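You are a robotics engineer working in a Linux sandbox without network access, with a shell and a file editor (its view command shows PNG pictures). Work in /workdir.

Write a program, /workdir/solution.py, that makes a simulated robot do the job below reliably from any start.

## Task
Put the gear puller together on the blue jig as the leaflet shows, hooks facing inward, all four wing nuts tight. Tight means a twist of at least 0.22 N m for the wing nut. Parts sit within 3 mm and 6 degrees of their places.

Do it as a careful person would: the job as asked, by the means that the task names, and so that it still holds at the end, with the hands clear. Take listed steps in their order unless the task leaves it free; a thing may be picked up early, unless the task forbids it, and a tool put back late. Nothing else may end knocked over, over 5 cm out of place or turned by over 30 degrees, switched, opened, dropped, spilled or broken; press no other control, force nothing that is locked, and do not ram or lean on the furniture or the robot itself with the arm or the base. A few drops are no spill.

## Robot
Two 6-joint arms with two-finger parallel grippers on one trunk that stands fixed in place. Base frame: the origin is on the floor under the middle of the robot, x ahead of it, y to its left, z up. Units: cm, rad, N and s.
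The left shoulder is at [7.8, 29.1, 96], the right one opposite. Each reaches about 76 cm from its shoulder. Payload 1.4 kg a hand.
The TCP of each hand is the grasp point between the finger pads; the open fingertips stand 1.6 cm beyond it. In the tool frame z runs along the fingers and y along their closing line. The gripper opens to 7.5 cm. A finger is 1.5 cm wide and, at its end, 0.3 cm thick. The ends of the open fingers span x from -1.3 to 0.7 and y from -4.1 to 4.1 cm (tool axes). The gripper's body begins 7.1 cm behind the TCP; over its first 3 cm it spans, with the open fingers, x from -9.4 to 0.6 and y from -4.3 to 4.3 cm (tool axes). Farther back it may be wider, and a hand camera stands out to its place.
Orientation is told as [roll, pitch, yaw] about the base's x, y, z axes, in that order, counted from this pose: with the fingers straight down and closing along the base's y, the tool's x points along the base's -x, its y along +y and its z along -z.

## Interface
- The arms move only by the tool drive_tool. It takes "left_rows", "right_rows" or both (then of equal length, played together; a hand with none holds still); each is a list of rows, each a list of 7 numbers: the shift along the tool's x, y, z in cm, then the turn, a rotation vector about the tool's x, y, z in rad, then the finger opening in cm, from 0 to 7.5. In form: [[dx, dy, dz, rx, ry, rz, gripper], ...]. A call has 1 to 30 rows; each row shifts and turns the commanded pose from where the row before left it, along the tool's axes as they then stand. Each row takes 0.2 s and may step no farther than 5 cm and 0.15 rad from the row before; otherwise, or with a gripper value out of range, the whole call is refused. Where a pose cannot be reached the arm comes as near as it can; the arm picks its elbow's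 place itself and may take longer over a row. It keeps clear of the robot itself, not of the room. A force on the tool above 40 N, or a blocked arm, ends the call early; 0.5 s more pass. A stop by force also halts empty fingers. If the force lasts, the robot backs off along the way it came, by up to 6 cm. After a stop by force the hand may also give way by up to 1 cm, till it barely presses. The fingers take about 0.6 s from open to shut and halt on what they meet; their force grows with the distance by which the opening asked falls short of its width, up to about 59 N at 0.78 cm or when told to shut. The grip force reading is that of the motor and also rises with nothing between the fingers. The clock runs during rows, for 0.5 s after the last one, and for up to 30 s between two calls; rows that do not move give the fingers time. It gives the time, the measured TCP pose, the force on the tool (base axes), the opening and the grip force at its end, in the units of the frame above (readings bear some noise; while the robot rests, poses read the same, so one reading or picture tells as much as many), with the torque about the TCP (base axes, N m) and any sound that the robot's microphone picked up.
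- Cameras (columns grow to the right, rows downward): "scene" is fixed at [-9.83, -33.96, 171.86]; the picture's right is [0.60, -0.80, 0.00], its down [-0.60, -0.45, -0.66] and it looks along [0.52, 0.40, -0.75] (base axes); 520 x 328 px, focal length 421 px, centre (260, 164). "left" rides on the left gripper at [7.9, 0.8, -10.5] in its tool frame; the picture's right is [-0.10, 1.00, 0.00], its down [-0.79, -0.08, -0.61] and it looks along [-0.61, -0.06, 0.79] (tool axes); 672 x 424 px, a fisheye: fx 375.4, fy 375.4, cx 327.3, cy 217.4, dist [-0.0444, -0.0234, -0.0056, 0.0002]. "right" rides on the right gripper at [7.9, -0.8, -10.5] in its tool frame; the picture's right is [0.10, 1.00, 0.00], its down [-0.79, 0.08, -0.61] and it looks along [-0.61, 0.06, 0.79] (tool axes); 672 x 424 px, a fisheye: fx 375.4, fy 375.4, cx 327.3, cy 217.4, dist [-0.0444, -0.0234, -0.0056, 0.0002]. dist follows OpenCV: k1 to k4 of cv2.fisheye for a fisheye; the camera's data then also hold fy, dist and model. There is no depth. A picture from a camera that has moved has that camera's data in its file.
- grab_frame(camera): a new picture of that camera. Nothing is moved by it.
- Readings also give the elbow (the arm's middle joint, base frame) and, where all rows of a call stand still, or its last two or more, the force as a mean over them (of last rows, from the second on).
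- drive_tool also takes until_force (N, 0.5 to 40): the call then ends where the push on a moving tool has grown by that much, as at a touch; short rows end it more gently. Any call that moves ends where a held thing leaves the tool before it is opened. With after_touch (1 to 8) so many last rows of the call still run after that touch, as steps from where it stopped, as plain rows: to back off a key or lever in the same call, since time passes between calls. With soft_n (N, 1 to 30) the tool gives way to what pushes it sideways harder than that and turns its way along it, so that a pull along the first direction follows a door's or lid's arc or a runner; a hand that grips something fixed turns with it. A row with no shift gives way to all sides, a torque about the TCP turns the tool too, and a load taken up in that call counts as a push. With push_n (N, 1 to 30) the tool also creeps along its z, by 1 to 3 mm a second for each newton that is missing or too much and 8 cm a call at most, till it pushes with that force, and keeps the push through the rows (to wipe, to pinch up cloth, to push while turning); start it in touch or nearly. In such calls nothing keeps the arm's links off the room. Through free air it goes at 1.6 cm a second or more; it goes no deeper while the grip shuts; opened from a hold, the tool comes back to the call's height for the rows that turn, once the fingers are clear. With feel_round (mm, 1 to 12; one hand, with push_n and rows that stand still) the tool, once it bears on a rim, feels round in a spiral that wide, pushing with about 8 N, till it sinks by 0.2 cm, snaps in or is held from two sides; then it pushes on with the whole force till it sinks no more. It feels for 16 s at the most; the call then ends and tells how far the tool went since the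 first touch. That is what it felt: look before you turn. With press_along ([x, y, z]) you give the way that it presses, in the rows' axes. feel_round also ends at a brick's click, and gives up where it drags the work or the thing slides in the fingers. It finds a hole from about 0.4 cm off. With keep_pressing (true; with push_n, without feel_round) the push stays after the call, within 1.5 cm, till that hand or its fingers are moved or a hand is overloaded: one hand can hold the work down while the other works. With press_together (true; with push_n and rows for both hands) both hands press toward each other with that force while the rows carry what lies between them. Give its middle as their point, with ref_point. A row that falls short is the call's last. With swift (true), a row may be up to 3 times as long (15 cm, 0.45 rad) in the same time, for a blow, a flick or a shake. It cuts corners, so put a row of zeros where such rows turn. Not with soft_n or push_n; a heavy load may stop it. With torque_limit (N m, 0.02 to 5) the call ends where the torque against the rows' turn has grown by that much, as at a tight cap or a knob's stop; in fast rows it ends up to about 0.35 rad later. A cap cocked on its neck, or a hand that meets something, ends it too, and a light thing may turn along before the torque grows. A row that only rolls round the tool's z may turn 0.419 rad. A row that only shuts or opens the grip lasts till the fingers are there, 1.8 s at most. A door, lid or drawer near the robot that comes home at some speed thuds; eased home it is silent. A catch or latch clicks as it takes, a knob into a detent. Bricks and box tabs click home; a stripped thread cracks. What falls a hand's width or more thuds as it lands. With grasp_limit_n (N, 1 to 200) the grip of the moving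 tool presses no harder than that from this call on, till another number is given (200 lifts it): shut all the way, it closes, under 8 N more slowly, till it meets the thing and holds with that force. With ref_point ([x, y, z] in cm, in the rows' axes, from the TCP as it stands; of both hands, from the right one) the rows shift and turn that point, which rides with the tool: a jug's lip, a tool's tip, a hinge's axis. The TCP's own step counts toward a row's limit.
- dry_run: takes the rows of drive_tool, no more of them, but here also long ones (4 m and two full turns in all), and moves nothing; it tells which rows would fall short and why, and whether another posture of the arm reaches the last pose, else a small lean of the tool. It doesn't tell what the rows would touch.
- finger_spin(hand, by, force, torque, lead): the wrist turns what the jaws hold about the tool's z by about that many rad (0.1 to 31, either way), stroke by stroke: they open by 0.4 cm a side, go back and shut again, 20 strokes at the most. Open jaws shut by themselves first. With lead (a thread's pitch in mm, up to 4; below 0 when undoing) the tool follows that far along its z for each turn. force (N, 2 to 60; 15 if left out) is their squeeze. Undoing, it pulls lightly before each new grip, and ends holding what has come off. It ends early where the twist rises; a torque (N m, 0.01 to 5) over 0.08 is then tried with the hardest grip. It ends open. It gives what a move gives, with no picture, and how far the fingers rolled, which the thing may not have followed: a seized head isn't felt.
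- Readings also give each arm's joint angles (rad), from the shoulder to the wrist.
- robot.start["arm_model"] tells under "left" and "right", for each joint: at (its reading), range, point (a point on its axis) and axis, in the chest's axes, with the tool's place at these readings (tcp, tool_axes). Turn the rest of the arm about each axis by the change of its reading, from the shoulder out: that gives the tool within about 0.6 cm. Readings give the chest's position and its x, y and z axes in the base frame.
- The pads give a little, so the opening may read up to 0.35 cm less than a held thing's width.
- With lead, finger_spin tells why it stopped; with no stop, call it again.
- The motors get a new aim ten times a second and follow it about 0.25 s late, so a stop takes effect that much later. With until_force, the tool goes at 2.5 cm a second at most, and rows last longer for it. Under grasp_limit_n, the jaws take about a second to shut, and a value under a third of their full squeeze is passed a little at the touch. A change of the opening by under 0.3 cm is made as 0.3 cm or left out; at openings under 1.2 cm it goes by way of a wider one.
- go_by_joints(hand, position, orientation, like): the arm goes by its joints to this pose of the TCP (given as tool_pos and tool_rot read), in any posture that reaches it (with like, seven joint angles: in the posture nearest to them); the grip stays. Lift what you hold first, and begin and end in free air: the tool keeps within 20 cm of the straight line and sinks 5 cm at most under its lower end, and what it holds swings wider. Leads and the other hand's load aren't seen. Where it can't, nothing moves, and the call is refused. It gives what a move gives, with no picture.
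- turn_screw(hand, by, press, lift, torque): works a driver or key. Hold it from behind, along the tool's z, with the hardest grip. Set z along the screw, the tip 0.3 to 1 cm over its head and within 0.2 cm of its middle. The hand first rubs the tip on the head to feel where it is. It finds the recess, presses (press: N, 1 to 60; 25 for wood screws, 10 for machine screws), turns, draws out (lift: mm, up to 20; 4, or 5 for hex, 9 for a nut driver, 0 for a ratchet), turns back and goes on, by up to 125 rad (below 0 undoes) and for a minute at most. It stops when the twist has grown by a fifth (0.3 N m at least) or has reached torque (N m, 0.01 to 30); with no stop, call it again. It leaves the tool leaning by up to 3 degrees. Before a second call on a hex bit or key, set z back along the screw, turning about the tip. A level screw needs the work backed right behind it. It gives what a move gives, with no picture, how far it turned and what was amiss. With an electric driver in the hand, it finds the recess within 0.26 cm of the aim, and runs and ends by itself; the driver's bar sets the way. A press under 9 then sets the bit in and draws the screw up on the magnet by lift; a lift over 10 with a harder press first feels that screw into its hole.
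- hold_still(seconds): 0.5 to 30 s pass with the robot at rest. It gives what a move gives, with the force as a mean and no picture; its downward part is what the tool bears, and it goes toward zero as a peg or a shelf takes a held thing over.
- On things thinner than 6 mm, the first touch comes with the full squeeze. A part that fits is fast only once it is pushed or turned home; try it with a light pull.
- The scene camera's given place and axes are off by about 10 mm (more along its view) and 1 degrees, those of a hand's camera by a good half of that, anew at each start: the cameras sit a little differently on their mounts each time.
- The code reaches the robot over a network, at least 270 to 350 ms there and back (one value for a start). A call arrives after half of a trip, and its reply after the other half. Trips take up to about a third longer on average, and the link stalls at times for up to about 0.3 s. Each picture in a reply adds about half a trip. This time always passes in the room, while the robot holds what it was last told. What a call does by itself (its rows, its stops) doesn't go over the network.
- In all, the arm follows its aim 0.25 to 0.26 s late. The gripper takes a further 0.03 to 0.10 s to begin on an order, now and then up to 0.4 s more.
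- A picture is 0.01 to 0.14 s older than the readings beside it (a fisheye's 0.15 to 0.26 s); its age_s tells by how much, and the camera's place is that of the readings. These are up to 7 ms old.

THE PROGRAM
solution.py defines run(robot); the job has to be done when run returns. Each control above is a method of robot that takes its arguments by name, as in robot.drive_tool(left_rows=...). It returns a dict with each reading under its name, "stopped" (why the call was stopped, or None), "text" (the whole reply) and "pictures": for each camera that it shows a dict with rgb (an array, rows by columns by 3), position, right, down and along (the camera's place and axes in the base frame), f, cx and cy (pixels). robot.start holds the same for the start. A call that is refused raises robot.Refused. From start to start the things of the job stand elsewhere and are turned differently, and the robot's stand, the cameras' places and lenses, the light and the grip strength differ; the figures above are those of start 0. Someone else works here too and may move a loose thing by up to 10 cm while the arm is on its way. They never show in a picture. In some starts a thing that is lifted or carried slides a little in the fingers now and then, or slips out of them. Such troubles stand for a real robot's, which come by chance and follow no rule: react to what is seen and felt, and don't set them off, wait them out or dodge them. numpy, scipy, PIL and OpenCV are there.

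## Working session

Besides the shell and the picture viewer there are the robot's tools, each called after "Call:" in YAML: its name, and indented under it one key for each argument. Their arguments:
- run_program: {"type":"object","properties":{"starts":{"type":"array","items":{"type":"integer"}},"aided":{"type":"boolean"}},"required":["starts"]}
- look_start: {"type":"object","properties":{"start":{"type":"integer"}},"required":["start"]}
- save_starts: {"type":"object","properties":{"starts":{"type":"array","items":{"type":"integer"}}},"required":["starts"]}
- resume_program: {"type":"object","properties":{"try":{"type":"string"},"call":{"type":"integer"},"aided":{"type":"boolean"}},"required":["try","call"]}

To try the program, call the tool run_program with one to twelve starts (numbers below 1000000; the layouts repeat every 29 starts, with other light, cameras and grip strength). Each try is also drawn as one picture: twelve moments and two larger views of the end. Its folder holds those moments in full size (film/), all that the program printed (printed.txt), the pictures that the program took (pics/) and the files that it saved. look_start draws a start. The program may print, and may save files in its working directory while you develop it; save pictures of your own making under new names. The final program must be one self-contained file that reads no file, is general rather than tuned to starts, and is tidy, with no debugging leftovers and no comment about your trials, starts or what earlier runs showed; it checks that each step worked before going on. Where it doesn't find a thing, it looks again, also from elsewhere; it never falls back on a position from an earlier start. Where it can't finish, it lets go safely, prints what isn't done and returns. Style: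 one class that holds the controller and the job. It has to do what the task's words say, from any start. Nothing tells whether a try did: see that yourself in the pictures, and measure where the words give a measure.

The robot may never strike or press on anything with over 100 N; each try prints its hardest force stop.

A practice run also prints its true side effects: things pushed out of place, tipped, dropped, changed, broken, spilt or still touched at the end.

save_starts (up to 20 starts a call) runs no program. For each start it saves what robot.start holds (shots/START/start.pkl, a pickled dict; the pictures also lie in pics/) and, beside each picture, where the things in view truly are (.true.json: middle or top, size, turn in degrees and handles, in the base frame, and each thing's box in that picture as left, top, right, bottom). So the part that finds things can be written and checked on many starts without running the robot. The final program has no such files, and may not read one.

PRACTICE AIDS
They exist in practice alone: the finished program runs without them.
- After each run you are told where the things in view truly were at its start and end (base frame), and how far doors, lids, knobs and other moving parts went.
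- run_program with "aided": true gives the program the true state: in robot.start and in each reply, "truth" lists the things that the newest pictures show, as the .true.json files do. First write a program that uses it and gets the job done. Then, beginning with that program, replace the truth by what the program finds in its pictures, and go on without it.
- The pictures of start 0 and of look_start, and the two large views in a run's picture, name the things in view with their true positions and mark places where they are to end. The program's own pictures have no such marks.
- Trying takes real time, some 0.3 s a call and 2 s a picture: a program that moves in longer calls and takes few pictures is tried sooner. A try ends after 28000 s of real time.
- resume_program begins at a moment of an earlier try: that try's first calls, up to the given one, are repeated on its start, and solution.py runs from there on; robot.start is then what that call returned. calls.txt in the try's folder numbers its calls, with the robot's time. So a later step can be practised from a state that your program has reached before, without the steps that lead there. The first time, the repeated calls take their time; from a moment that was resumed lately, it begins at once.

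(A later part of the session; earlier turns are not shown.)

```bash
cd /workdir; cat src/d_ctl.py src/e_cal.py
```

```text
class Failed(Exception):
    """A step of the job can't be done."""


class Assembler:
    """The controller and the job."""

    def __init__(self, robot):
        self.robot, self.now = robot, robot.start
        self.arms = [make_arm(name, robot.start) for name in ('left', 'right')]
        self.jig = Item(kind='jig', shape=jig_shape(), pose=None)
        self.seats = seats()
        self.fixtures, self.parts, self.sightings, self.active = [self.jig], [], [], None
        self.stand = [(level(0, 0, TABLE - 10), np.array([200, 200, 10])), (level(0, 0, 81.5), np.array([15.5, 42.5, 1.7]))]
        self.stand += [(level(*arm.foot[:2], 90), np.array([4.5, 4.5, 8])) for arm in self.arms]
        self.boxes, self.leaflet, self.top, self.heights = self.stand, None, None, None
        self.landmark, self.setbacks, self.chance = self.jig.shape, [], np.random.default_rng(0)

    # ------------------------------------------------------------ moving

    def joints(self, arm):
        """The joint readings, made finer with the reading of the tool's place."""
        coarse = np.array(self.now[arm.name + '_joint angles'])[JOINTS]
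        slope = jacobian(arm, coarse)[:3]
        off = self.now[arm.name + '_tool_pos'] - forward(arm, coarse, False)[0][:3, 3]
        return coarse + slope.T @ np.linalg.solve(slope @ slope.T + 1200 * np.eye(3), off)

    def stance(self, arm):
        """The joint readings less the play in the gears."""
        joints = self.joints(arm)
        return joints - PLAY * np.clip((arm.aim - joints) / (0.8 * FRICTION - 1.6 * PLAY), -1, 1)

    def tool(self, arm):
        return tool_at(arm, self.stance(arm))

    def opening(self, arm):
        return self.now[arm.name + '_opening']

    def anchor(self, arm, aim=None):
        """Makes the commanded pose known, by commanding an aim or else the present joints outright."""
        arm.aim = self.joints(arm) if aim is None else aim
        pose = forward(arm, arm.aim, False)[0]
        angles = Rotation.from_matrix(pose[:3, :3] @ DOWN).as_euler('xyz')
        with suppress(self.robot.Refused):
            self.now = self.robot.go_by_joints(hand=arm.name, position=pose[:3, 3].tolist(), orientation=angles.tolist(),
                                               like=np.insert(arm.aim, 2, 0).tolist())

    def rows(self, arm, aims, grips, pace):
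        """Rows that lead through joint aims, split where a step is too long, and the aim after each."""
        rows, passed = [], []
        aim, pose = arm.aim, forward(arm, arm.aim, False)[0]
        for goal, grip in zip(aims, grips):
            count = 1
            while True:
                stops = [aim + (goal - aim) * k / count for k in range(1, count + 1)]
                poses = [pose] + [forward(arm, stop, False)[0] for stop in stops]
                steps = np.array([gap(a, b) for a, b in zip(poses, poses[1:])])
                size = max(np.linalg.norm(steps[:, :3], axis=1).max() / pace, np.linalg.norm(steps[:, 3:], axis=1).max() / 0.147)
                if size <= 1:
                    break
                count = max(count + 1, int(count * size))
            rows += [[*step.tolist(), float(grip)] for step in steps]
            passed += stops
            aim, pose = goal, poses[-1]
        return rows, passed

    def drive(self, arm, aims, grips=None, pace=4.9, **options):
        """Plays joint aims, a row or more for each.  Returns False where a limit on the torque ended it."""
        aims = np.clip(aims, arm.limits[:, 0] + 0.01, arm.limits[:, 1] - 0.01)
        rows, passed = self.rows(arm, aims, np.broadcast_to(arm.grip if grips is None else grips, len(aims)), pace)
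        for first in range(0, len(rows), 30):
            self.now = self.robot.drive_tool(**{arm.name + '_rows': rows[first:first + 30]}, **options)
            arm.aim, arm.grip = passed[first:first + 30][-1], rows[first:first + 30][-1][6]
            stopped = self.now['stopped'] or any('out of reach' in key for key in self.now)
            if stopped:
                self.anchor(arm)
            if arm.held is not None and abs(self.opening(arm) - arm.held.width) > 0.35:
                raise Failed(f'a {arm.held.kind} slipped')
            if stopped and 'torque_limit' in options:
                return False
            sagging = arm.held is not None and 'blocked' in str(stopped) and np.abs(aims[-1] - arm.aim).max() < 0.1
            if sagging:
                break
            if stopped:
                raise Failed('the arm was stopped')
        return True

    def slack(self, arm, joints):
        """The aim that leaves the joints where they are, in the middle of their friction."""
        if arm.held is None:
            return joints + arm.sag
        middle = carry(tool_at(arm, joints) @ arm.held.grip, KINDS[arm.held.kind].middle)
        return joints + arm.sag + jacobian(arm, joints, middle)[2] * 0.0981 * KINDS[arm.held.kind].mass / STIFFNESS

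    def friction(self, arm, joints):
        """By how much each joint trails its aim: the shoulder the more, the farther the arm reaches."""
        tool, points, _ = forward(arm, joints)
        return arm.friction + np.eye(6)[1] * 5e-4 * (np.hypot(*((points[3] + tool[:3, 3]) / 2 - points[1])[:2]) - 40)

    def go(self, arm, stops, learn=True, **options):
        """Pulls the joints through stances against their friction, and learns how far they trail."""
        stops, start = np.array(stops), self.stance(arm)
        ways = np.clip(np.diff(stops, axis=0, prepend=[start]) / 0.0015, -1, 1)
        aims = [self.slack(arm, stop) + self.friction(arm, stop) * way for stop, way in zip(stops, ways)]
        self.drive(arm, aims + aims[-1:], **options)
        stance = self.stance(arm)
        if learn and np.abs(stops[-1] - stance).max() < 0.025:
            moved = (np.abs(ways[-1]) > 0.99) & ((stance - start) * ways[-1] > 0.004)
            miss = np.clip(stops[-1] - stance, -0.012, 0.012) * moved
            arm.sag = np.clip(arm.sag + (0, 0.2, 0.2, 0.15, 0.1, 0.05) * miss, -0.016, 0.012)
            arm.friction = np.clip(arm.friction + 0.08 * miss * ways[-1], 0.6 * FRICTION, 1.5 * FRICTION)

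    def line(self, arm, *goals, pace=1.5, **options):
        """Moves the tool straight from pose to pose."""
        stops = []
        for start, goal in zip([self.tool(arm), *goals], goals):
            way = gap(start, goal)
            count = int(max(np.linalg.norm(way[:3]) / pace, np.linalg.norm(way[3:]) / 0.14)) + 1
            stops += [solve(arm, start @ nudge(way * (k + 1) / count), 0.02) for k in range(count)]
        if stops[-1] is None:
            raise Failed('a pose is out of reach')
        self.go(arm, [stop for stop in stops if stop is not None], **options)

    def lift(self, arm, height, **options):
        """Raises the tool straight up, as far as the arm can."""
        tool = self.tool(arm)
        goals = (frame(Z * rise) @ tool for rise in np.linspace(0, height, int(height / 1.4) + 2)[1:])
        if goals := list(takewhile(lambda goal: solve(arm, goal, 0.02) is not None, goals)):
            self.line(arm, *goals, **options)

    def reach(self, arm, goal, sideways, upward, turned=0.03, tries=3, point=Z):
        """Closes in on a tool pose with the fewest, finest joints.  Gives the miss of a point on the tool, in tolerances."""
        within = np.array([sideways, sideways, upward, turned, turned, turned])
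        for attempt in range(tries + 1):
            stance = self.stance(arm)
            tool = tool_at(arm, stance)
            miss = np.r_[carry(goal, point) - carry(tool, point), rotvec(goal[:3, :3] @ tool[:3, :3].T)] / within
            if np.abs(miss).max() < 1 or attempt == tries:
                return np.abs(miss).max()
            slope = jacobian(arm, stance, carry(tool, point)) / within[:, None]
            noise = np.sum((slope * SCATTER) ** 2, 0)
            options = []
            for used in np.array(list(product((0, 1), repeat=6)))[1:]:
                step = np.linalg.solve((slope * used).T @ (slope * used) + 30 * np.eye(6), (slope * used).T @ miss)
                options.append((np.sum((slope @ step - miss) ** 2) + noise @ used, step))
            self.go(arm, [stance + min(options, key=lambda option: option[0])[1]])

    def set_grip(self, arm, opening, force=200):
        self.drive(arm, [self.slack(arm, self.stance(arm))] * 3, [arm.grip, opening, opening], grasp_limit_n=force)

    # ------------------------------------------------------------ keeping clear

    def surroundings(self, without=()):
        """The points of all things that stand about."""
        held = [arm.held for arm in self.arms]
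        return np.vstack([np.zeros(3)] + [carry(thing.pose, thing.shape.cloud) for thing in self.fixtures + self.parts
                                          if thing.pose is not None and thing not in without and thing not in held])

    def box_gap(self, points, radii=0):
        """How far sets of points are from the big surfaces."""
        gaps = []
        for pose, half in self.boxes:
            over = np.abs(carry(inverse(pose), points)) - half
            gaps.append((np.linalg.norm(np.maximum(over, 0), axis=-1) + np.minimum(over.max(-1), 0) - radii).min(-1))
        return np.min(gaps, 0)

    def clearance(self, tool, cloud, width, opening):
        """How far the hand is from everything else."""
        points = hand_points(tool, opening)
        near = cloud[(cloud[:, 2] > np.min(points[:, 2] - HAND[:, 3]) - 3) & (np.abs(cloud[:, :2] - tool[:2, 3]).max(1) < 17)]
        return hand_gap(carry(inverse(tool), near), width, opening).min(initial=min(self.box_gap(points, HAND[:, 3]), 3))

    def headroom(self, arm, joints, cloud, tree, opening):
        """How far the hand and its load are from everything else."""
        tool = tool_at(arm, joints)
        room = min(self.clearance(tool, cloud, min(opening, arm.grip), max(opening, self.opening(arm))), body_gap(arm, joints[None])[0])
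        if arm.held is not None:
            load = carry(tool @ arm.held.grip, thin(arm.held.shape.cloud, 1.0))
            room = min(room, tree.query(load, distance_upper_bound=3)[0].min(), self.box_gap(load))
        return room

    def travel(self, arm, goal, opening=None):
        """Goes to joints by the simplest way that keeps clear of everything."""
        if goal is None:
            raise Failed('a pose is out of reach')
        if self.active is not arm:
            self.park(self.active)
            self.anchor(arm)
            self.active = arm
        opening = arm.grip if opening is None else opening
        start, cloud = self.stance(arm), self.surroundings()
        tree, up = cKDTree(cloud), np.array([0, -0.12, 0, 0, 0, 0])
        ends = [min(self.headroom(arm, joints, cloud, tree, opening) - 0.1, 2.5) for joints in (start, goal)]
        tucked = [np.array([joints[0], 0.25, 1.6, 1.15, 1.57, joints[5]]) for joints in (start, goal)]
        best = None
        for via in ([], [start + up], [goal + up], [start + up, goal + up], [start + up, tucked[0], goal + up],
                    [start + up, tucked[1], goal + up], [start + up, *tucked, goal + up], [*tucked]):
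            stops, path = [start, *via, goal], []
            for a, b in zip(stops, stops[1:]):
                count = int(np.abs(b - a) @ (50, 50, 30, 20, 20, 12) / 3) + 1
                path += [a + (b - a) * (k + 1) / count for k in range(count)]
            run = np.cumsum(np.linalg.norm(np.diff([tool_at(arm, q)[:3, 3] for q in [start, *path]], axis=0), axis=1))
            wanted = np.minimum(np.minimum(ends[0] + 0.25 * run, ends[1] + 0.25 * (run[-1] - run)), 2.5)
            lack = max(need - self.headroom(arm, q, cloud, tree, opening) for q, need in zip(path, wanted))
            if best is None or lack < best[0] - 0.2:
                best = lack, stops[1:]
            if lack <= 0:
                break
        stops = []
        for before, stop in zip([start, *best[1]], best[1]):
            stops += [before + (stop - before) * 0.03, stop - (stop - before) * 0.08, stop]
        self.go(arm, stops, grips=opening)

    def hover(self, arm, poses, opening=None):
        """Goes to the first of some tool poses that is well in reach, or else just in reach, ready for fine work."""
        found = (solve(arm, pose, margin) for margin, pose in product((0.12, 0.02), poses))
        self.travel(arm, next((joints for joints in found if joints is not None), None), opening)
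        self.anchor(arm, arm.aim)

    def park(self, arm):
        if arm is not None:
            self.travel(arm, PARKED)

    # ------------------------------------------------------------ seeing

    def camera(self, arm, joints):
        return tool_at(arm, joints) @ arm.mount @ nudge(arm.error[6:12])

    def look(self, arm):
        picture = self.robot.grab_frame(camera=arm.name)['pictures'][arm.name]
        return self.view_of(arm, picture, self.stance(arm), self.opening(arm))

    def view_of(self, arm, picture, joints, opening):
        """A hand camera's picture, with the hand and its load masked out."""
        view = make_view(picture, self.camera(arm, joints))
        view.arm, view.joints, view.opening, view.tool = arm, joints, opening, tool_at(arm, joints)
        view.whole = view.usable.copy()
        blocks = [np.array(list(product((0.6, -4), (-5.6, 5.6), (-6.5, -9))))]
        for side in (1, -1):
            corners = finger_corners(opening, side)
            blocks += [corners[k:k + 2].reshape(-1, 3) for k in range(len(corners) - 1)]
        for block in blocks:
            paint(view.usable, view, carry(view.tool, block), 0, 3)
        if arm.white is None:
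            black = np.median(colours(view)[cv2.erode(view.whole - view.usable, disc(14)) > 0], axis=0) + 2
            arm.white = black.mean() / black
        view.white = arm.white
        return view

    # ------------------------------------------------------------ calibrating

    def calibrate(self, move_jig):
        """Fits the joints' zeros, the cameras' mounts and the arms' feet to all sightings of the jig."""
        scale = np.r_[DOUBT, DOUBT, np.array([5, 5, 0.5]) * (1 if move_jig else 1e-6)]
        for _ in range(3):
            normal, pull = np.eye(39), -np.r_[self.arms[0].error, self.arms[1].error, 0, 0, 0] / scale
            for sighting in self.sightings:
                arm = sighting.arm
                first = 18 * (arm is self.arms[1])
                mount = arm.mount @ nudge(arm.error[6:12])
                tool, slope = tool_at(arm, sighting.joints), np.zeros((6, 39))
                miss = gap(tool, self.jig.pose @ sighting.camera @ inverse(mount))
                slope[:, first:first + 6] = np.kron(np.eye(2), tool[:3, :3].T) @ jacobian(arm, sighting.joints)
                slope[:, first + 6:first + 12] = adjoint(mount)
                slope[:, first + 12:first + 18] = adjoint(inverse(tool) @ frame(arm.foot))
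                slope[:, 36:] = -adjoint(inverse(tool) @ self.jig.pose)[:, [0, 1, 5]]
                slope *= scale
                weight = np.linalg.inv(sighting.doubt)
                weight /= 1 + miss @ weight @ miss / 40
                normal += slope.T @ weight @ slope
                pull += slope.T @ weight @ miss
            step = np.linalg.solve(normal, pull) * scale
            self.arms[0].error += step[:18]
            self.arms[1].error += step[18:36]
            self.jig.pose = self.jig.pose @ level(step[36], step[37], 0, step[38])

    def jig_fit(self, view, doubt):
        """Where the jig appears in a view, when its pose is uncertain by about doubt cm; None if it isn't seen."""
        shape, others = self.landmark, self.others(view, self.jig)
        starts = [self.jig.pose] if len(outline(view, shape, self.jig.pose, others)) >= 150 else []
        if doubt > 1:
            starts.append(best_patch(floor_plan([view], PLATE, jig_colour), JIG_SIZE, PLATE)[0])
        rough, fits = doubt > 0.35, []
        for start in starts:
            for shift in slide(view, shape, start, min(24 * doubt, 40), others, 3) if rough else [np.eye(4)]:
                fits.append(settle([view], shape, shift @ start, shift @ view.tool, np.repeat([1, 0.05], 3) * min(doubt, 1),
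                                   others, (10, 8, 6, 4, 3, 2.5, 2.5) if rough else (6, 4, 3, 2.5, 2.5)))
        best = max(fits, key=lambda fit: fit.match, default=None)
        return best if best and best.match > 0.5 else None

    def register(self, view):
        """Moves a view till it agrees with the jig.  Gives what leads from true poses to those that the arm takes them for."""
        fit = self.jig_fit(view, 0.2) or self.jig_fit(view, 0.5)
        slip = fit.pose @ inverse(self.jig.pose) if fit else np.eye(4)
        self.note('jig', fit and fit.match, carry(slip, carry(view.tool, Z)) - carry(view.tool, Z))
        view.pose, view.tool = inverse(slip) @ view.pose, inverse(slip) @ view.tool
        return slip

    def sight_jig(self, view, doubt, move_jig=False):
        """Uses a view of the jig to calibrate."""
        fit = self.jig_fit(view, doubt)
        if fit:
            self.sightings.append(Item(arm=view.arm, joints=view.joints, camera=inverse(fit.pose) @ view.pose,
                                       doubt=fit.doubt + np.diag(np.repeat([0.06, 0.002], 3) ** 2)))
            self.calibrate(move_jig)
        return fit

    def sharpen(self, views):
        """Calibrates with whatever these views show of the jig, and brings their poses up to date."""
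        for view in views:
            view.pose, view.tool = self.camera(view.arm, view.joints), tool_at(view.arm, view.joints)
            if not any(sighting.joints is view.joints for sighting in self.sightings):
                self.sight_jig(view, 0.3, True)
        for view in views:
            view.pose, view.tool = self.camera(view.arm, view.joints), tool_at(view.arm, view.joints)

    def others(self, view, thing):
        """The shapes and poses of what may hide a thing in a view."""
        return [(other.shape, view.tool @ other.grip if other is view.arm.held else other.pose)
                for other in self.fixtures + self.parts if other is not thing and other.pose is not None]

    def viewpoints(self, arm, target, distances, yaws, tilts):
        """Joints from which the camera looks at a point, in clear air."""
        cloud, radial = self.surroundings(), np.arctan2(*(target - arm.foot)[1::-1])
        for distance, yaw, tilt in product(distances, yaws, tilts):
            pose = hand_pose((0, 0, 0), radial + yaw, tilt)
            pose[:3, 3] = target - pose[:3, :3] @ (LENS + distance * np.array([-0.33, 0, 0.944]))
            joints = solve(arm, pose, 0.12)
            if joints is not None and joints[2] > TAUT + 0.18 and pose[2, 3] > 84 and self.clearance(pose, cloud, 0, 7.5) > 2.2:
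                yield joints

    def find_jig(self):
        """Looks over the table from above with every camera till the blue plate shows."""
        self.park(self.arms[1])
        views = []
        for yaws in ((0.75, 0.25), (1.0, 0.5, 0, -0.4)):
            for arm, yaw in product(self.arms, yaws):
                self.travel(arm, np.array([yaw, -0.13, 1.7, 1.27, 1.57, 0]), 7.5)
                views.append(self.look(arm))
            self.jig.pose, share = best_patch(floor_plan(views, PLATE, jig_colour), JIG_SIZE, PLATE)
            if share > 0.5:
                return views
        raise Failed('the jig was not found')

    def learn_arm(self, arm, count=8):
        """Looks at the jig from stances as unlike each other as can be."""
        options = [joints for spot in ((0, 0, 0), (-6, 5, 0), (5, 3, 0), (-5, -6, 0), (4, -6, 0))
                   for joints in self.viewpoints(arm, carry(self.jig.pose, spot), (22, 30), np.linspace(-1.5, 1.5, 7), (-0.3, 0, 0.3, 0.6))]
        for joints in list(options[::3]):
            options += [joints + (0, 0, 0, 0, lean, 0) - (lean * 0.45 * arm.signs[0] * arm.signs[4], 0.04, 0, 0, 0, 0) for lean in (-0.3, 0.3)]
        cloud = self.surroundings()
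        options = np.array([joints for joints in options if self.clearance(tool_at(arm, joints), cloud, 0, 7.5) > 2.2])
        chosen = [options[np.abs(options - options.mean(0)).sum(1).argmin()]]
        while len(chosen) < count:
            apart = np.linalg.norm((options[:, None] - chosen) * (1.5, 1, 1, 1, 2, 0.7), axis=2).min(1)
            chosen.append(options[apart.argmax()])
        seen = 0
        while chosen:
            here = self.joints(arm) if seen else chosen[0]
            self.travel(arm, chosen.pop(np.abs(np.array(chosen) - here).max(1).argmin()), 7.5)
            seen += bool(self.sight_jig(self.look(arm), (3, 2, 1.5, 1)[min(seen, 3)], True))
        if seen < count / 2:
            raise Failed('the jig is not where it seemed to be')
```

```bash
cd /workdir; cat src/e_see.py src/e_sur.py
```

```text
    # ------------------------------------------------------------ finding the things

    def best_views(self, views, point, count):
        """The nearest views that show a point, from different sides."""
        chosen = []
        around = point + np.vstack([np.eye(3), -np.eye(3)]) * 1.2
        shown = [sample(view.usable, pixels_of(view, around), cv2.INTER_NEAREST).mean() for view in views]
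        for k in np.argsort([np.linalg.norm(view.pose[:3, 3] - point) + 60 * (1 - part) for view, part in zip(views, shown)]):
            sight = unit(views[k].pose[:3, 3] - point)
            if shown[k] > 0.3 and len(chosen) < count and all(sight @ unit(view.pose[:3, 3] - point) < 0.99 for view in chosen):
                chosen.append(views[k])
        return chosen

    def chart(self, views):
        """Finds the table's top, the leaflet and the boards."""
        shade = floor_plan(views, TABLE, tint)
        shade = np.clip(shade - np.median(shade[inside(self.jig.pose, (40, 110))]), 0.03, 0.2)
        edge = best_line((np.roll(shade, 2, 0) - np.roll(shade, -2, 0)) * inside(self.jig.pose @ frame(-24 * X), (16, 110)))
        foot = best_patch((np.roll(shade, -3, 0) - np.roll(shade, 3, 0)) * inside(self.jig.pose @ frame(22 * X), (19, 80)) * 6, (2.4, 42), TABLE)[0]
        self.leaflet = foot @ frame(axes=turn(0.3 * Y)) @ frame((4, 0, 13))
        self.boxes = self.stand + [(self.leaflet, np.array([4, 21.2, 15]))]
        self.top = ((CELLS - edge[:2, 3]) @ edge[:2, 0] > 0.5) & inside(self.jig.pose, (68, 119)) & ~inside(foot @ frame(10 * X), (21, 42.6))
        pale = floor_plan(views, BOARD, paleness)
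        wood = self.top & ~inside(self.jig.pose, np.add(JIG_SIZE, 1))
        pale = np.clip((pale - np.median(pale[wood])) / 0.06, -0.5, 1.5) * wood
        found = []
        for _ in BOARDS:
            start = best_patch(pale, BOARD_SIZE, BOARD)[0]
            pale[inside(start, BOARD_SIZE)] = 0
            near = self.best_views(views, start[:3, 3], 5)
            fits = {kind: max((settle(near, shape, start @ spin, start, np.array([0.6, 0.6, 0.1, 0.003, 0.003, 0.03]), (), (9, 7, 5, 4, 3, 2.5))
                               for spin in spins(2)), key=lambda fit: fit.match) for kind, shape in BOARDS.items()}
            found.append(fits)
        found.sort(key=lambda fits: fits['board'].match - fits['rack'].match)
        self.fixtures[1:] = [Item(kind=kind, shape=shape, pose=fits[kind].pose) for (kind, shape), fits in zip(BOARDS.items(), found)]
        self.note('boards', [[round(fit.match, 2) for fit in fits.values()] for fits in found])
        self.heights = np.full(CELLS.shape[:2], TABLE)
        for fixture in self.fixtures:
            size, height = (JIG_SIZE, PLATE) if fixture is self.jig else (BOARD_SIZE, BOARD)
            pose = level(*fixture.pose[:2, 3], height, heading(fixture.pose))
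            self.boxes.append((pose @ frame(-Z), np.r_[size, 2] / 2))
            self.heights[inside(pose, size)] = height
            points = carry(pose, fixture.shape.cloud)
            np.maximum.at(self.heights, cell_of(points), points[:, 2])

    def lay(self, part):
        """Corrects the pose of a part that seems to lie a little over, under or aslant the ground."""
        floor = ndimage.minimum_filter(self.heights, 6)[cell_of(carry(part.pose, part.shape.cloud))]
        up = max((part.pose[:3, :3] @ rest[2] for rest in KINDS[part.kind].rests), key=lambda up: up[2])
        flat = np.ptp(floor) < 0.05 and up[2] > 0.99 and part.kind != 'yoke'
        pose = frame(middle_of(part), turn(np.cross(up, Z) * flat)) @ frame(-middle_of(part)) @ part.pose
        if (rise := np.max(floor - carry(pose, part.shape.cloud)[:, 2])) > -0.3 and (flat or rise > 0):
            part.pose = frame(Z * (rise if flat else min(rise, 0.3))) @ pose

    def strangeness(self, view, test):
        """How surely each pixel shows something that a colour test tells from the wood under it, and how much it counts."""
        shade, cue, light = (cv2.GaussianBlur(measure(colours(view)), (0, 0), 0.6) for measure in (tint, test, brightness))
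        pixels = np.moveaxis(np.indices(shade.shape)[::-1], 0, -1)
        low = ground(view, pixels, TABLE)
        high = low + (view.pose[:3, 3] - low) * (PLATE - TABLE) / (view.pose[2, 3] - TABLE)
        plate = inside(self.jig.pose, np.add(JIG_SIZE, -0.5), high)
        wood = self.top[cell_of(low)] & ~inside(self.jig.pose, np.add(JIG_SIZE, 0.6), high) & ~inside(self.jig.pose, np.add(JIG_SIZE, 0.6), low)
        tops, rims = (np.any([inside(board.pose, np.add(BOARD_SIZE, more), places) for board in self.fixtures[1:] for places in heights], 0)
                      for more, heights in ((-0.8, [high]), (0.8, [low, high])))
        plain = wood & (view.usable > 0) & (shade < -0.15) & (shade > -0.75)
        on_table = (cue - usual(cue, plain & ~rims) - 0.05) / 0.1
        cloud, shaded = self.surroundings(), np.full(self.top.shape, test is not tint, np.uint8)
        shaded[cell_of(cloud[cloud[:, 2] > PLATE + 0.2])] = 1
        dark = (usual(light, plain & tops) - light - 0.45) / 0.3 * (cv2.dilate(shaded, disc(5))[cell_of(high)] == 0)
        on_board = np.maximum((cue - usual(cue, plain & tops) - 0.08) / 0.1, dark)
        on_plate, red = (0.42 - shade) / 0.2 if test is tint else (cue - 0.2) / 0.15, (-0.8 - shade) / 0.2
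        value = np.select([plate, tops, rims], [on_plate, on_board, np.minimum(on_table, on_board)], on_table)
        if test is tint:
            value, counts, known = np.maximum(value, red), plate | wood, [self.jig] + self.parts
        else:
            value, counts, known = np.minimum(value, 1 - red), (plate | wood) & (tops | ~rims), self.fixtures[1:] + self.rivals()
        verdict = np.dstack([np.clip(value, 0, 1), view.usable * counts]).astype(np.float32)
        paint(verdict, view, carry(self.leaflet, list(product((-4.3, 0), (-21.2, -7, 7, 21.2), (-13, 0, 15)))), (0, 0), 2)
        for thing in known:
            self.explain(view, verdict, thing)
        return verdict

    def rivals(self):
        """The known parts that may be taken for a lost washer, which can also lie on the mounted ones."""
        return [part for part in self.parts if part.seat is None or part.kind == 'washer']

    def explain(self, view, verdict, thing):
        for part in thing.shape.prisms[thing in self.fixtures:]:
            paint(verdict, view, carry(thing.pose, part.corners), (0, 0), 2)

    def guesses(self, kind, seed, views, verdicts):
        """The poses in which a part, resting at a seed point, best fills what is strange there, and how far each may lean."""
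        shape, chance, count = KINDS[kind].shape, np.random.default_rng(0), 120
        size = np.ptp(shape.cloud, axis=0).max()
        step, corner = 0.15 + size / 60, np.r_[seed - 0.8 * size - 0.5, TABLE]
        grid = np.moveaxis(np.indices(np.ceil(np.array([1.6 * size + 1, 1.6 * size + 1, 7.5]) / step).astype(int)), 0, -1)
        volume = gather(views, verdicts, grid * step + corner, 0.15)
        points = thin(shape.cloud, 0.35 + size / 25)
        middle, floor, found = points.mean(0), ndimage.minimum_filter(self.heights, 2), []
        uneven = np.ptp(self.heights[np.linalg.norm(CELLS - seed, axis=-1) < 0.6 * size]) > 0.3
        for rest, sway in product(KINDS[kind].rests, [KINDS[kind].sway] if kind == 'yoke' else [0, KINDS[kind].sway][:1 + uneven]):
            states = np.c_[np.tile(seed, (12, 1)), np.arange(12) * np.pi / 6, np.zeros((12, 2))]
            noise = np.array([0, 0, 0.2, sway, sway * min(1, 6 / size)])
            for shrink in (1, 1, 0.6, 0.4, 0.25, 0.15):
                tried = (states[:, None] + chance.normal(size=(12, count, 5)) * noise * shrink * (np.arange(count) > 0)[:, None]).reshape(-1, 5)
                axes = Rotation.from_euler('ZYX', tried[:, 2:]).as_matrix() @ rest
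                world = (points - middle) @ axes.transpose(0, 2, 1)
                if not noise[0]:
                    tried[:, :2] -= world[np.arange(len(tried)), chance.integers(len(points), size=len(tried)), :2]
                    noise[:2] = 0.25 + size / 25
                world[..., :2] += tried[:, None, :2]
                rise = np.max(floor[cell_of(world)] - world[..., 2], 1)
                world[..., 2] += rise[:, None]
                fill = ndimage.map_coordinates(volume, np.moveaxis((world - corner) / step, -1, 0), order=1).mean(1)
                best = np.arange(12) * count + fill.reshape(12, count).argmax(1)
                states = tried[best]
            poses = []
            for k in best[np.argsort(-fill[best])]:
                pose = frame((*tried[k, :2], rise[k]), axes[k]) @ frame(-middle)
                if len(poses) < 2 and all(likeness(kind, pose, other) > 0.08 * size for other in poses):
                    poses.append(pose)
                    found.append((fill[k], pose, sway))
        least = max(0.75 * max(fill for fill, _, _ in found), 0.4 if size > 6 else 0.3)
        return [(pose, sway) for fill, pose, sway in found if fill > least]

    def silhouette(self, views, verdicts, shape, pose):
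        """The share of a shape's silhouettes that is strange, and that part's mean area less the rest's."""
        strange, whole, shown = 0, 1e-6, 1e-6
        for view, verdict in zip(views, verdicts):
            mask = np.zeros(view.usable.shape, np.uint8)
            for part in shape.prisms:
                paint(mask, view, carry(pose, part.corners), 1)
            value, weight = verdict[cv2.erode(mask, np.ones((2, 2), np.uint8)) > 0].T
            area = (np.linalg.norm(view.pose[:3, 3] - pose[:3, 3]) / view.lens.f) ** 2
            strange, whole, shown = strange + value @ weight * area, whole + weight.sum() * area, shown + weight.sum() / max(len(weight), 1)
        return strange / whole, (strange - 0.5 * (whole - strange)) / shown

    def identify(self, kinds, seed, views, verdicts):
        """The part that best accounts for something strange at a seed point."""
        def some(point, count):
            chosen = self.best_views(views, point, count)
            return chosen, [verdicts[views.index(view)] for view in chosen]

        def rate(kind, pose, sway, turns=None):
            shape, pivot, lean = KINDS[kind].shape, carry(pose, KINDS[kind].middle), 0.01 + 0.5 * sway
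            near, spread = some(pivot, 4), np.array([0.3, 0.3, 0.1 + lean, lean, lean, 0.3])
            if turns is None:
                fit = settle(near[0], shape, pose, frame(pivot), spread, others, (8, 6, 5, 4, 3, 2.5, 2.5) if shape.radius > 5 else (4, 3, 3, 2.5, 2.5))
            else:
                fit = refit(near[0], shape, pose, pivot, spread, others, 7.5, turns / shape.radius)
            share, area = self.silhouette(*near, shape, fit.pose)
            return Item(kind=kind, pose=fit.pose, sway=sway, merit=fit.match * min(share + 0.35, 1.3 * area, 1),
                        rank=fit.match ** 1.5 * max(area, 0.2) ** 0.5 * (0.85 if sway else 1))

        wide, others = some(np.r_[seed, self.heights[cell_of(seed)] + 1], 7), self.others(views[0], None)
        fits = []
        for kind in kinds if len(wide[0]) > 1 else ():
            rough = [rate(kind, pose, sway) for pose, sway in self.guesses(kind, seed, *wide)]
            best = max(rough, key=lambda fit: fit.rank, default=None)
            fits += [best, rate(kind, best.pose, best.sway, np.arange(-2, 3) * 0.4)] if best and best.merit > 0.15 else []
        self.note('identify', seed.round(1), ['%s%s t%d m%.2f r%.2f' % (fit.kind, '*' * (fit.sway > 0), np.degrees(np.arccos(fit.pose[2, 2])), fit.merit, fit.rank) for fit in fits])
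        return max(fits, key=lambda fit: fit.rank, default=None)

    def missing(self, kind):
        return KINDS[kind].count - sum(part.kind == kind for part in self.parts)

    def find_parts(self, views, least=0.3):
        """Finds the parts that are not yet known: on the rack, then anywhere, the big ones first."""
        def add(found):
            apart = (np.linalg.norm((carry(part.pose, part.shape.cloud) - middle_of(found)) * (1, 1, 0.3), axis=1).min()
                     for part in (self.rivals() if found.kind == 'washer' else self.parts))
            if self.missing(found.kind) and min(apart, default=1) > 0.7:
                self.parts.append(Item(kind=found.kind, shape=KINDS[found.kind].shape, pose=found.pose, sway=found.sway, grip=None, seat=None,
                                       merit=found.merit))
                for view, verdict in zip(views, verdicts):
                    self.explain(view, verdict, self.parts[-1])

        verdicts, used = [], None
        for kind, slot in SLOTS:
            pose = self.fixtures[1].pose @ slot
            if self.missing(kind) and all(np.linalg.norm(part.pose[:3, 3] - pose[:3, 3]) > 1.5 for part in self.parts):
                fit = settle(self.best_views(views, pose[:3, 3], 4), KINDS[kind].shape, pose, pose, np.array([0.2, 0.2, 0.05, 0.01, 0.01, 0.03]),
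                             self.others(views[0], None), (4, 3, 2.5))
                self.note('slot', kind, fit.match)
                if fit.match > 0.45:
                    add(Item(kind=kind, pose=fit.pose, sway=0, merit=fit.match))
        for kinds, area, test in ((['yoke'], 6, tint), (['jaw', 'link'], 9, tint), (['bolt', 'nut'], 0.6, tint), (['washer'], 1, yellowness)):
            if not any(map(self.missing, kinds)):
                continue
            if test is not used:
                verdicts[:], used = [self.strangeness(view, test) for view in views], test
            if kinds == ['yoke']:
                plan = floor_plan(views, TABLE + 2.5, lambda rgb: tint(rgb) < -0.9) * self.top
            else:
                plan = np.max([gather(views, verdicts, np.dstack([CELLS, self.heights + rise]), 0.15) for rise in (0.4, 1.2)], 0)
            plan = cv2.GaussianBlur(plan, (0, 0), area ** 0.5)
            peaks, fits = np.argwhere((plan == ndimage.maximum_filter(plan, 5)) & (plan > 0.25)), []
            for peak in peaks[np.argsort(-plan[tuple(peaks.T)])][:48]:
                seed, sought = CELLS[tuple(peak)], [kind for kind in kinds if self.missing(kind)]
                if sought and all(np.linalg.norm(carry(fit.pose, KINDS[fit.kind].shape.cloud)[:, :2] - seed, axis=1).min() > 0.9 for fit in fits):
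                    fit = self.identify(sought, seed, views, verdicts)
                    fits += [fit] if fit and fit.merit > least else []
                    if fit and fit.merit > 0.62:
                        add(fit)
            for fit in sorted(fits, key=lambda fit: -fit.merit):
                add(fit)

    def picture_from(self, arm, joints):
        """Takes a picture from a stance; gives none if the arm can't get there."""
        with suppress(Failed):
            self.travel(arm, joints, 7.5)
            return [self.look(arm)]
        return []

    def sweep(self, shift):
        """Takes pictures of the whole table top, each arm on its side."""
        views = []
        for arm, rows in zip(self.arms[::-1], ((-50, -35, -20, -5), (0, 15, 30, 45))):
            spots = []
            for number, y in enumerate(rows):
                for x in (-17, 0, 16)[::1 if number % 2 else -1]:
                    way = (carry(self.jig.pose, (x + shift[0], y + shift[1], 0)) - arm.foot) * (1, 1, 0)
                    spot = arm.foot * (1, 1, 0) + unit(way) * np.clip(np.linalg.norm(way), 20, 56) + Z * PLATE
                    if all(np.linalg.norm(spot - other) > 8 for other in spots):
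                        views += self.picture_from(arm, next(self.viewpoints(arm, spot, (30, 35, 26), (shift[2],), (0.1, -0.1, 0.3, -0.3, 0.5)), None))
                        spots.append(spot)
        return views

    def inspect(self, point, distances=(22, 26, 30, 35)):
        """Takes pictures of a place from up to three sides."""
        arm = min(self.arms, key=lambda arm: np.linalg.norm(point - arm.foot) - 8 * (arm is self.active))
        views = []
        for yaws, tilts in (((0.8, 0.5), (0.3, 0.1, 0.5, -0.2)), ((0,), (-0.3, -0.1, 0.1, 0.3, 0.5)), ((-0.8, -0.5), (0.3, 0.1, 0.5, -0.2))):
            views += self.picture_from(arm, next(self.viewpoints(arm, point, distances, yaws, tilts), None))
        return views

    def review(self, views, least=0.45):
        """Forgets the loose parts that these views don't confirm, and finds all that are missing, with a closer look at unclear ones."""
        for part in list(self.parts):
            near = self.best_views(views, middle_of(part), 3)
            if part.seat is None and len(near) > 1 and np.linalg.norm(near[0].pose[:3, 3] - middle_of(part)) < 40:
                fit = settle(near, part.shape, part.pose, frame(middle_of(part)), np.array([0.15, 0.15, 0.05, 0.01, 0.01, 0.05]), self.others(near[0], part))
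                self.note('review', part.kind, fit.match)
                if fit.match < min(0.42, 0.75 * part.merit):
                    self.parts.remove(part)
        known = list(self.parts)
        self.find_parts(views)
        if unclear := [part for part in self.parts if part not in known and part.merit < 0.5]:
            for part in unclear:
                views += self.inspect(middle_of(part), (19, 22, 26, 30, 35))
            self.parts = [part for part in self.parts if part not in unclear]
            self.find_parts(views, least)

    def search(self, views=()):
        """Sweeps the table, each time from other places, till all parts are known."""
        views = list(views)
        for shift, least in (((0, 0, 0), 0.42), ((7, -7, 0.4), 0.37), ((-5, 7, -0.4), 0.3))[bool(views):]:
            if any(map(self.missing, KINDS)):
                views += self.sweep(shift)
                self.review(views, least)

    def get_ready(self):
        """Finds the jig, calibrates both arms on it, and finds everything else."""
        views = self.find_jig()
        self.boxes = self.stand + [(self.jig.pose @ frame((17, 0, -1), turn(Y * 0.25)) @ frame((2, 0, 14)), np.array([2, 29, 14]))]
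        for arm in self.arms:
            self.learn_arm(arm)
        views += self.sweep((0, 0, 0))
        self.sharpen(views)
        self.chart(views)
        self.review(views, 0.37)
        self.search(views)

    def seek(self, part, places):
        """Looks for a part that isn't where it was thought to be: round the likely places first, then everywhere."""
        self.parts.remove(part)
        views = []
        for distances, place in product(((22, 26, 30, 35), (36, 32, 28)), places):
            if self.missing(part.kind):
                views += self.inspect(place, distances)
                self.review(views)
        self.search()
```

```bash
cd /workdir; cat src/f_plan.py src/g_job.py
```

```text
    # ------------------------------------------------------------ planning

    def strain(self, arm, tools, bent=0.08):
        """What it costs an arm to stand with its tool at poses; infinite where it can't with its elbow so far bent."""
        joints = postures(arm, tools, 0.08)
        tilt = np.arcsin(np.clip(-tools[..., 2, 0], -1, 1))
        cost = (4 * (tilt - 0.1) ** 2 + 0.1 * joints[..., 5] ** 2 + 5 * np.maximum(joints[..., 0] - 1, 0)
                + np.interp(joints[..., 2] - TAUT, (0.08, 0.2, 0.33, 0.53, 1.7, 2.2), (12, 5, 1, 0, 0, 5)))
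        if np.any(close := np.isfinite(cost) & (tools[..., 0, 3] < 38)):
            resting, pressing = (body_gap(arm, joints[close] + (0, press, 0, 0, 0, 0)) for press in (0, 0.045))
            cost[close] += np.where(resting < 0.1, np.nan, np.interp(np.minimum(resting, pressing), (-1, 0.1, 1.3), (20, 5, 0)))
        for tool in (tool for other, tool in self.setbacks if other is arm):
            near = np.linalg.norm(tools[..., :3, 3] - tool[:3, 3], axis=-1) < 4
            cost += 2.5 * (near & (np.sum(tools[..., :3, :3] * tool[:3, :3], (-1, -2)) > 2.9))
        return np.where(np.isnan(cost) | (tools[..., 2, 2] > -0.55) | (joints[..., 2] < TAUT + bent), np.inf, cost)

    def crowding(self, tools, widths, openings, cloud):
        """What the want of room costs the hand at poses, while its fingers move between widths and openings."""
        _, first, back = np.unique(np.c_[tools.reshape(-1, 16), widths].round(3) + 0, axis=0, return_index=True, return_inverse=True)
        tools, widths, openings = tools[first], widths[first], openings[first]
        points = hand_points(tools, openings)
        surfaces = self.box_gap(points, HAND[:, 3]) + 0.03
        cost = np.where(surfaces < 0, np.inf, 2 * np.maximum(1.2 - self.box_gap(points[:, HAND[:, 3] > 0], HAND[HAND[:, 3] > 0, 3]), 0))
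        cloud = cloud[cloud[:, 2] > points[surfaces >= 0, :, 2].min(initial=100) - 0.5]
        apart = cKDTree(thin(tools[:, :3, 3], 1.5)).query(cloud)[0]
        cloud = np.vstack([np.zeros(3), cloud[apart < 4.5], thin(cloud[(apart >= 4.5) & (apart < 17)], 0.6)])
        for k in np.array_split(np.flatnonzero(surfaces >= 0), len(tools) // 50 + 1):
            room = hand_gap((cloud - tools[k, None, :3, 3]) @ tools[k, :3, :3], widths[k, None], openings[k, None]).min(1, initial=1)
            cost[k] += np.where(room < 0.02, np.inf, 6 * np.maximum(0.45 - room, 0))
        return cost[back.ravel()]

    def hold_costs(self, part, poses, lift, spare, bent=0.08):
        """For each pose of a part, each arm and each grip: what it costs to hold it there and straight above, and to open by spare."""
        grips = grips_of(part.kind)
        tools = np.array(poses)[:, None] @ grips.tools
        costs = np.stack([np.maximum(self.strain(arm, tools, bent), self.strain(arm, frame(Z * lift) @ tools, bent)) for arm in self.arms], 1)
        which, k = np.nonzero(np.isfinite(costs).any(1))
        if len(k):
            costs[which, :, k] += self.crowding(tools[which, k], grips.widths[k], (grips.widths + spare)[k], self.surroundings([part]))[:, None]
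        return costs

    def turning(self, nut, seat, rise):
        """A nut's poses on its bolt, clockwise in steps; for each, each arm and each grip, the cost and how many steps are free."""
        poses = [self.jig.pose @ seat.pose @ level(0, 0, rise, -NOTCH * k) for k in range(round(2 * np.pi / NOTCH))]
        costs = self.hold_costs(nut, poses, OVER_WINGS, 1.3, 0.22) + np.where(grips_of('nut').widths < 1, np.inf, 0)
        ahead = np.array([np.roll(costs, -k, 0) for k in range(13)])
        free = np.cumprod(np.isfinite(ahead), 0)
        return poses, np.where(free[0], np.where(free, ahead, 0).sum(0) / np.maximum(free.sum(0), 1), np.inf), free.sum(0) - 1

    def seat_goals(self, part, seat):
        """The poses in which a part may be let go on its seat, and their costs for each arm and grip."""
        if part.kind == 'nut':
            poses, costs, free = self.turning(part, seat, seat.drop)
            goals = [Item(pose=frame(-Z * seat.drop) @ pose, seat=seat, short=seat.drop) for pose in poses]
            return goals, np.where(free < 3, np.inf, costs + 0.6 * np.maximum(10 - free, 0))
        shorts = (0.3, 0.5, 0.7) if part.kind == 'washer' else (0, 0.25)
        goals = [Item(pose=self.jig.pose @ seat.pose @ alike, seat=seat, short=short) for short in shorts for alike in KINDS[part.kind].alike]
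        costs = self.hold_costs(part, [frame(Z * goal.short) @ goal.pose for goal in goals], seat.drop + 0.6, 0.7)
        edge_on = np.interp(-grips_of('washer').tools[:, 2, 0], (0.43, 0.5, 0.58, 0.8), (0, 1.5, 9, 16)) if part.kind == 'washer' else 0
        return goals, costs + edge_on + np.array([2 * (goal.short - shorts[0]) for goal in goals])[:, None, None]

    def rests(self, part, axes):
        """Free, level places on the table and boards for a part turned so, and what their tightness costs."""
        free = self.top & (ndimage.maximum_filter(self.heights, 3) == ndimage.minimum_filter(self.heights, 3))
        free &= ~inside(self.jig.pose, np.add(JIG_SIZE, 1))
        free[cell_of(self.surroundings([part] + self.fixtures))] = False
        room = ndimage.distance_transform_edt(free) * CELL
        points = (thin(part.shape.cloud, 0.7) - KINDS[part.kind].middle) @ axes.T
        places = CELLS[::6, ::6][room[::6, ::6] > 1.5]
        room = room[cell_of(places[:, None] + points[:, :2])].min(1)
        places, room = places[room > 1.1], room[room > 1.1]
        poses = np.tile(frame(axes=axes) @ frame(np.negative(KINDS[part.kind].middle)), (len(places), 1, 1))
        poses[:, :2, 3] += places
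        poses[:, 2, 3] = self.heights[cell_of(places)] - (part.shape.cloud @ axes[2]).min()
        return poses, 0.6 * np.maximum(4 - room, 0)

    def rest_goals(self, part, leans, before, after=None):
        """The best free places for a part, given the costs of each arm and grip on the way there and on from there."""
        grips, ranked = grips_of(part.kind), []
        period = 2 * np.pi / max(len([alike for alike in KINDS[part.kind].alike if alike[2, 2] > 0]), 1)
        for lean, price in leans:
            k = np.flatnonzero(over_ground(part.kind, lean) & np.isfinite(before if after is None else np.minimum(before, after)).any(0))
            for yaw in np.arange(0, period if abs(lean[2, 2]) > 0.999 else 2 * np.pi, np.pi / 6) if len(k) else ():
                poses, tight = self.rests(part, turn(Z * yaw) @ lean)
                for pose, cost in zip(poses, tight + price):
                    ranked.append((cost, pose, k))
        ranked = [ranked[k] for k in self.chance.permutation(len(ranked))[:700]]
        for number, (cost, pose, k) in enumerate(ranked):
            strain = np.array([self.strain(arm, pose @ grips.tools[k]) for arm in self.arms])
            onward = 0 if after is None else min((0.5 * strain + after[:, k]).min(), 40)
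            ranked[number] = (cost + (before[:, k] + 0.5 * strain).min() + onward, cost, pose)
        ranked = sorted((entry for entry in ranked if np.isfinite(entry[0])), key=lambda entry: entry[0])[:6]
        goals = [Item(pose=pose, seat=None) for _, _, pose in ranked]
        if not goals:
            return [], np.full((0, *before.shape), np.inf)
        costs = 0.5 * self.hold_costs(part, [goal.pose for goal in goals], 2, 1.0)
        onward = 0 if after is None else np.minimum((costs + after).min((1, 2)), 40)
        return goals, costs + (onward + np.array([cost for _, cost, _ in ranked]))[:, None, None]

    def best_move(self, part, before, goals, costs):
        total, grips = before + costs, grips_of(part.kind)
        if not np.isfinite(total).any():
            return Item(cost=np.inf)
        goal, arm, k = np.unravel_index(total.argmin(), total.shape)
        return Item(part=part, arm=self.arms[arm], tool=grips.tools[k], width=grips.widths[k], cost=total.min(), arrived=False, **vars(goals[goal]))

    def plan(self, part, goals, costs, direct=True):
        """The next move of a part on its way to one of the goals: there, or to a place where it is gripped anew."""
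        kind, grips = KINDS[part.kind], grips_of(part.kind)
        before = grips.costs + 0.5 * self.hold_costs(part, [part.pose], 2, 1.2)[0]
        moves = [self.best_move(part, before, goals, costs) if direct else Item(cost=np.inf)]
        if moves[0].cost > DETOUR + 3 and np.isfinite(before).any():
            rest = max(kind.rests, key=lambda rest: rest[2] @ part.pose[2, :3])
            after = grips.costs + costs.min(0)
            if kind.topple and rest is not STANDING:
                leans = [(turn(unit(rotvec(rest)) * kind.topple * share), 4 * share) for share in (0.3, 0.65, 1)]
                moves.append(self.best_move(part, before, *self.rest_goals(part, leans, before)))
                lying = np.where(over_ground(part.kind, rest), grips.costs, np.full((2, 1), np.inf))
                after = lying + self.rest_goals(part, leans, lying)[1].min(0, initial=np.inf)
            if len(moves) < 2 or np.isinf(moves[1].cost):
                moves.append(self.best_move(part, before, *self.rest_goals(part, [(rest, 0)], before, after)))
            moves[-1].cost += DETOUR
        return min(moves, key=lambda move: move.cost)

    def in_the_way(self, seats, margin):
        """The loose parts that lie over or near seats."""
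        tree = cKDTree(np.vstack([carry(self.jig.pose @ seat.pose, KINDS[seat.kind].shape.cloud)[:, :2] for seat in seats]))
        return [part for part in self.parts if part.seat is None and tree.query(carry(part.pose, part.shape.cloud)[:, :2])[0].min() < margin]

    def suits(self, part, seat):
        """Whether a part is free to go on a seat: a jaw has to lie on the right side for it."""
        return part.seat is None and part.kind == seat.kind and (part.kind != 'jaw' or part.pose[2, 2] * seat.pose[2, 2] > 0)

    def aside(self, part):
        seat = next(seat for seat in self.seats + [None] if seat is None or seat.part is None and self.suits(part, seat))
        if seat is None:
            raise Failed('a jaw lies on its wrong side')
        return self.plan(part, *self.seat_goals(part, seat), direct=False)

    def next_move(self, seat):
        """The next move toward filling a seat: what lies in the way is cleared first."""
        for part in self.parts:
            if part.seat is None:
                self.lay(part)
        blocking = self.in_the_way([seat], 1.0)
        for part in sorted(self.in_the_way([other for other in self.seats if other.part is None], 1.6), key=lambda part: -KINDS[part.kind].mass):
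            if (part.kind != seat.kind or part in blocking[1:]) and np.isfinite((move := self.aside(part)).cost):
                return move
        parts = [part for part in blocking if self.suits(part, seat)] or [part for part in self.parts if self.suits(part, seat)]
        if not parts:
            raise Failed(f'no {seat.kind} is at hand')
        goals, costs = self.seat_goals(parts[0], seat)
        moves = []
        for part in sorted(parts, key=lambda part: np.linalg.norm(part.pose[:3, 3] - goals[0].pose[:3, 3]) + 30 * (part.pose[2, 2] < 0.5)):
            if not moves or min(move.cost for move in moves) > 3:
                moves.append(self.plan(part, goals, costs))
        best = min(moves, key=lambda move: move.cost)
        if np.isfinite(best.cost) and np.isfinite(costs).any():
            return best
        places = np.array([part.pose[:3, 3] for part in parts] + [goals[0].pose[:3, 3]])
        for other in self.parts:
            if other.seat is None and other not in parts and cKDTree(places).query(carry(other.pose, other.shape.cloud))[0].min() < 6:
                if np.isfinite((move := self.aside(other)).cost):
                    return move
        raise Failed(f'no way was found to bring a {seat.kind} to its place')

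    # ------------------------------------------------------------ taking

    def relocate(self, view, part, least=0.45):
        """Fits a lying part to a close view, starting from where it is thought to be."""
        lean = 0.01 + 0.2 * part.sway
        turns = {'washer': (0,), 'bolt': (0, -0.35, 0.35)}.get(part.kind, np.arange(-1, 2) * 0.5 / part.shape.radius)
        fit = refit([view], part.shape, part.pose, middle_of(part), np.array([0.3, 0.3, 0.04 + 0.03 * part.shape.radius, lean, lean, 0.15]),
                    self.others(view, part), 36, turns)
        self.note('refit', part.kind, fit.match, gap(part.pose, fit.pose))
        if fit.match < least:
            raise Failed(f'a {part.kind} is not where it was')
        part.pose = fit.pose

    def held_fit(self, view, part):
        """Finds how a part sits in the fingers."""
        whole, pads = Item(**{**vars(view), 'usable': view.whole}), view.tool @ frame(Z)
        fingers = fingers_in(view)
        spread, swing = np.array([0.15, 0.05, 0.15, 0.03, 0.08, 0.06]), 0.5 / part.shape.radius
        fit = settle([whole], part.shape, view.tool @ part.grip, pads, spread, fingers)
        if fit.match < 0.6 or part.kind == 'bolt':
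            droop = unit(pads[:3, :3].T @ np.cross(Z, carry(view.tool @ part.grip, KINDS[part.kind].middle) - pads[:3, 3]))
            turns = [Y * 0, Y * swing, -Y * swing] + [droop * angle for angle in (0.07, 0.13, 0.19) if part.shape.radius > 5]
            for way, spin in product(turns, (0, -0.35, 0.35) if part.kind == 'bolt' else (0,)):
                start = pads @ frame(axes=turn(way)) @ frame(-Z) @ part.grip @ level(0, 0, 0, spin)
                for shift in slide(whole, part.shape, start, 24, fingers):
                    shift = frame(shift[:3, 3] - view.tool[:3, 1] * (view.tool[:3, 1] @ shift[:3, 3]))
                    other = settle([whole], part.shape, shift @ start, shift @ pads, spread, fingers, (4, 3, 3, 2.5, 2.5))
                    fit = other if other.match > fit.match + 0.03 else fit
        self.note('held', part.kind, fit.match, gap(part.grip, inverse(view.tool) @ fit.pose), self.opening(view.arm))
        if fit.match < 0.4:
            raise Failed(f'a {part.kind} sits wrongly in the fingers')
        if fit.match > min(0.6, part.clarity - 0.1):
            part.grip, part.clarity = inverse(view.tool) @ fit.pose, fit.match

    def touch_down(self, arm, pose):
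        """Brings the tool just over a pose where it or its load meets the ground, and lowers it with the shoulder till it bears."""
        joints, shoulder = solve(arm, pose, 0.0), np.eye(6)[1]
        if joints is None:
            raise Failed('a pose is out of reach')
        step = shoulder * 0.35 / jacobian(arm, joints)[2, 1]
        self.line(arm, tool_at(arm, joints + step), pace=1.0, learn=False)
        self.reach(arm, tool_at(arm, joints + step), 0.12, 0.25)
        stance = self.stance(arm)
        stance = stance + step * (pose[2, 3] - 0.1 - tool_at(arm, stance)[2, 3]) / 0.35
        self.drive(arm, [self.bearing(arm, stance, pose[:3, 3], 2) + shoulder * self.friction(arm, stance)] * 2)

    def shut(self, arm, part, width, force):
        """Shuts the fingers on a part and checks its width."""
        self.set_grip(arm, 0, force)
        part.grip, part.width, part.clarity, arm.held = inverse(self.tool(arm)) @ part.pose, self.opening(arm), 0, part
        self.note('shut', width, part.width, self.now[arm.name + '_finger_force'])
        if not -0.42 < part.width - width < 0.25:
            arm.held = None
            self.set_grip(arm, max(width, part.width) + 1)
            raise Failed(f'a {part.kind} was missed')

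    def take(self, move):
        """Looks at a part from close by and picks it up.  Returns False if it lies otherwise than the move was planned for."""
        part, arm = move.part, move.arm
        planned = part.pose @ move.tool
        roomy = hand_gap(carry(inverse(planned), self.surroundings([part])), move.width, move.width + 1.8).min() > 0.3
        self.hover(arm, [frame(Z * rise) @ planned @ frame(-Z * back) for rise, back in ((1, 4.5), (0, 4.5), (3, 2), (2, 0))],
                   move.width + (1.8 if roomy else 1.2))
        self.relocate(self.look(arm), part)
        pose = part.pose @ move.tool
        if np.linalg.norm((pose - planned)[:2, 3]) > 0.8 or np.abs(gap(planned, pose)[3:]).max() > 0.12:
            return False
        before = pose @ frame(-2.5 * Z)
        before = frame(2 * Z) @ pose if solve(arm, before, 0.03) is None else before
        self.line(arm, before)
        self.reach(arm, before, 0.15, 0.4, tries=2)
        if self.box_gap(hand_points(planned, move.width + 1)[HAND[:, 3] == 0]) < 0.2:
            self.touch_down(arm, pose)
        else:
            self.line(arm, pose)
            self.reach(arm, pose, 0.12, 0.12, tries=5)
        self.note('reach', gap(pose, self.tool(arm)))
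        if np.abs(carry(self.tool(arm), Z) - carry(pose, Z)).max() > 0.55:
            raise Failed(f'the fingers did not get round a {part.kind}')
        self.shut(arm, part, move.width, 200)
        part.grip = inverse(move.tool @ nudge(gap(pose, self.tool(arm)) * (1, 0, 1, 0, 1, 0)))
        self.lift(arm, 4, pace=0.8)
        self.held_fit(self.look(arm), part)
        return True
```

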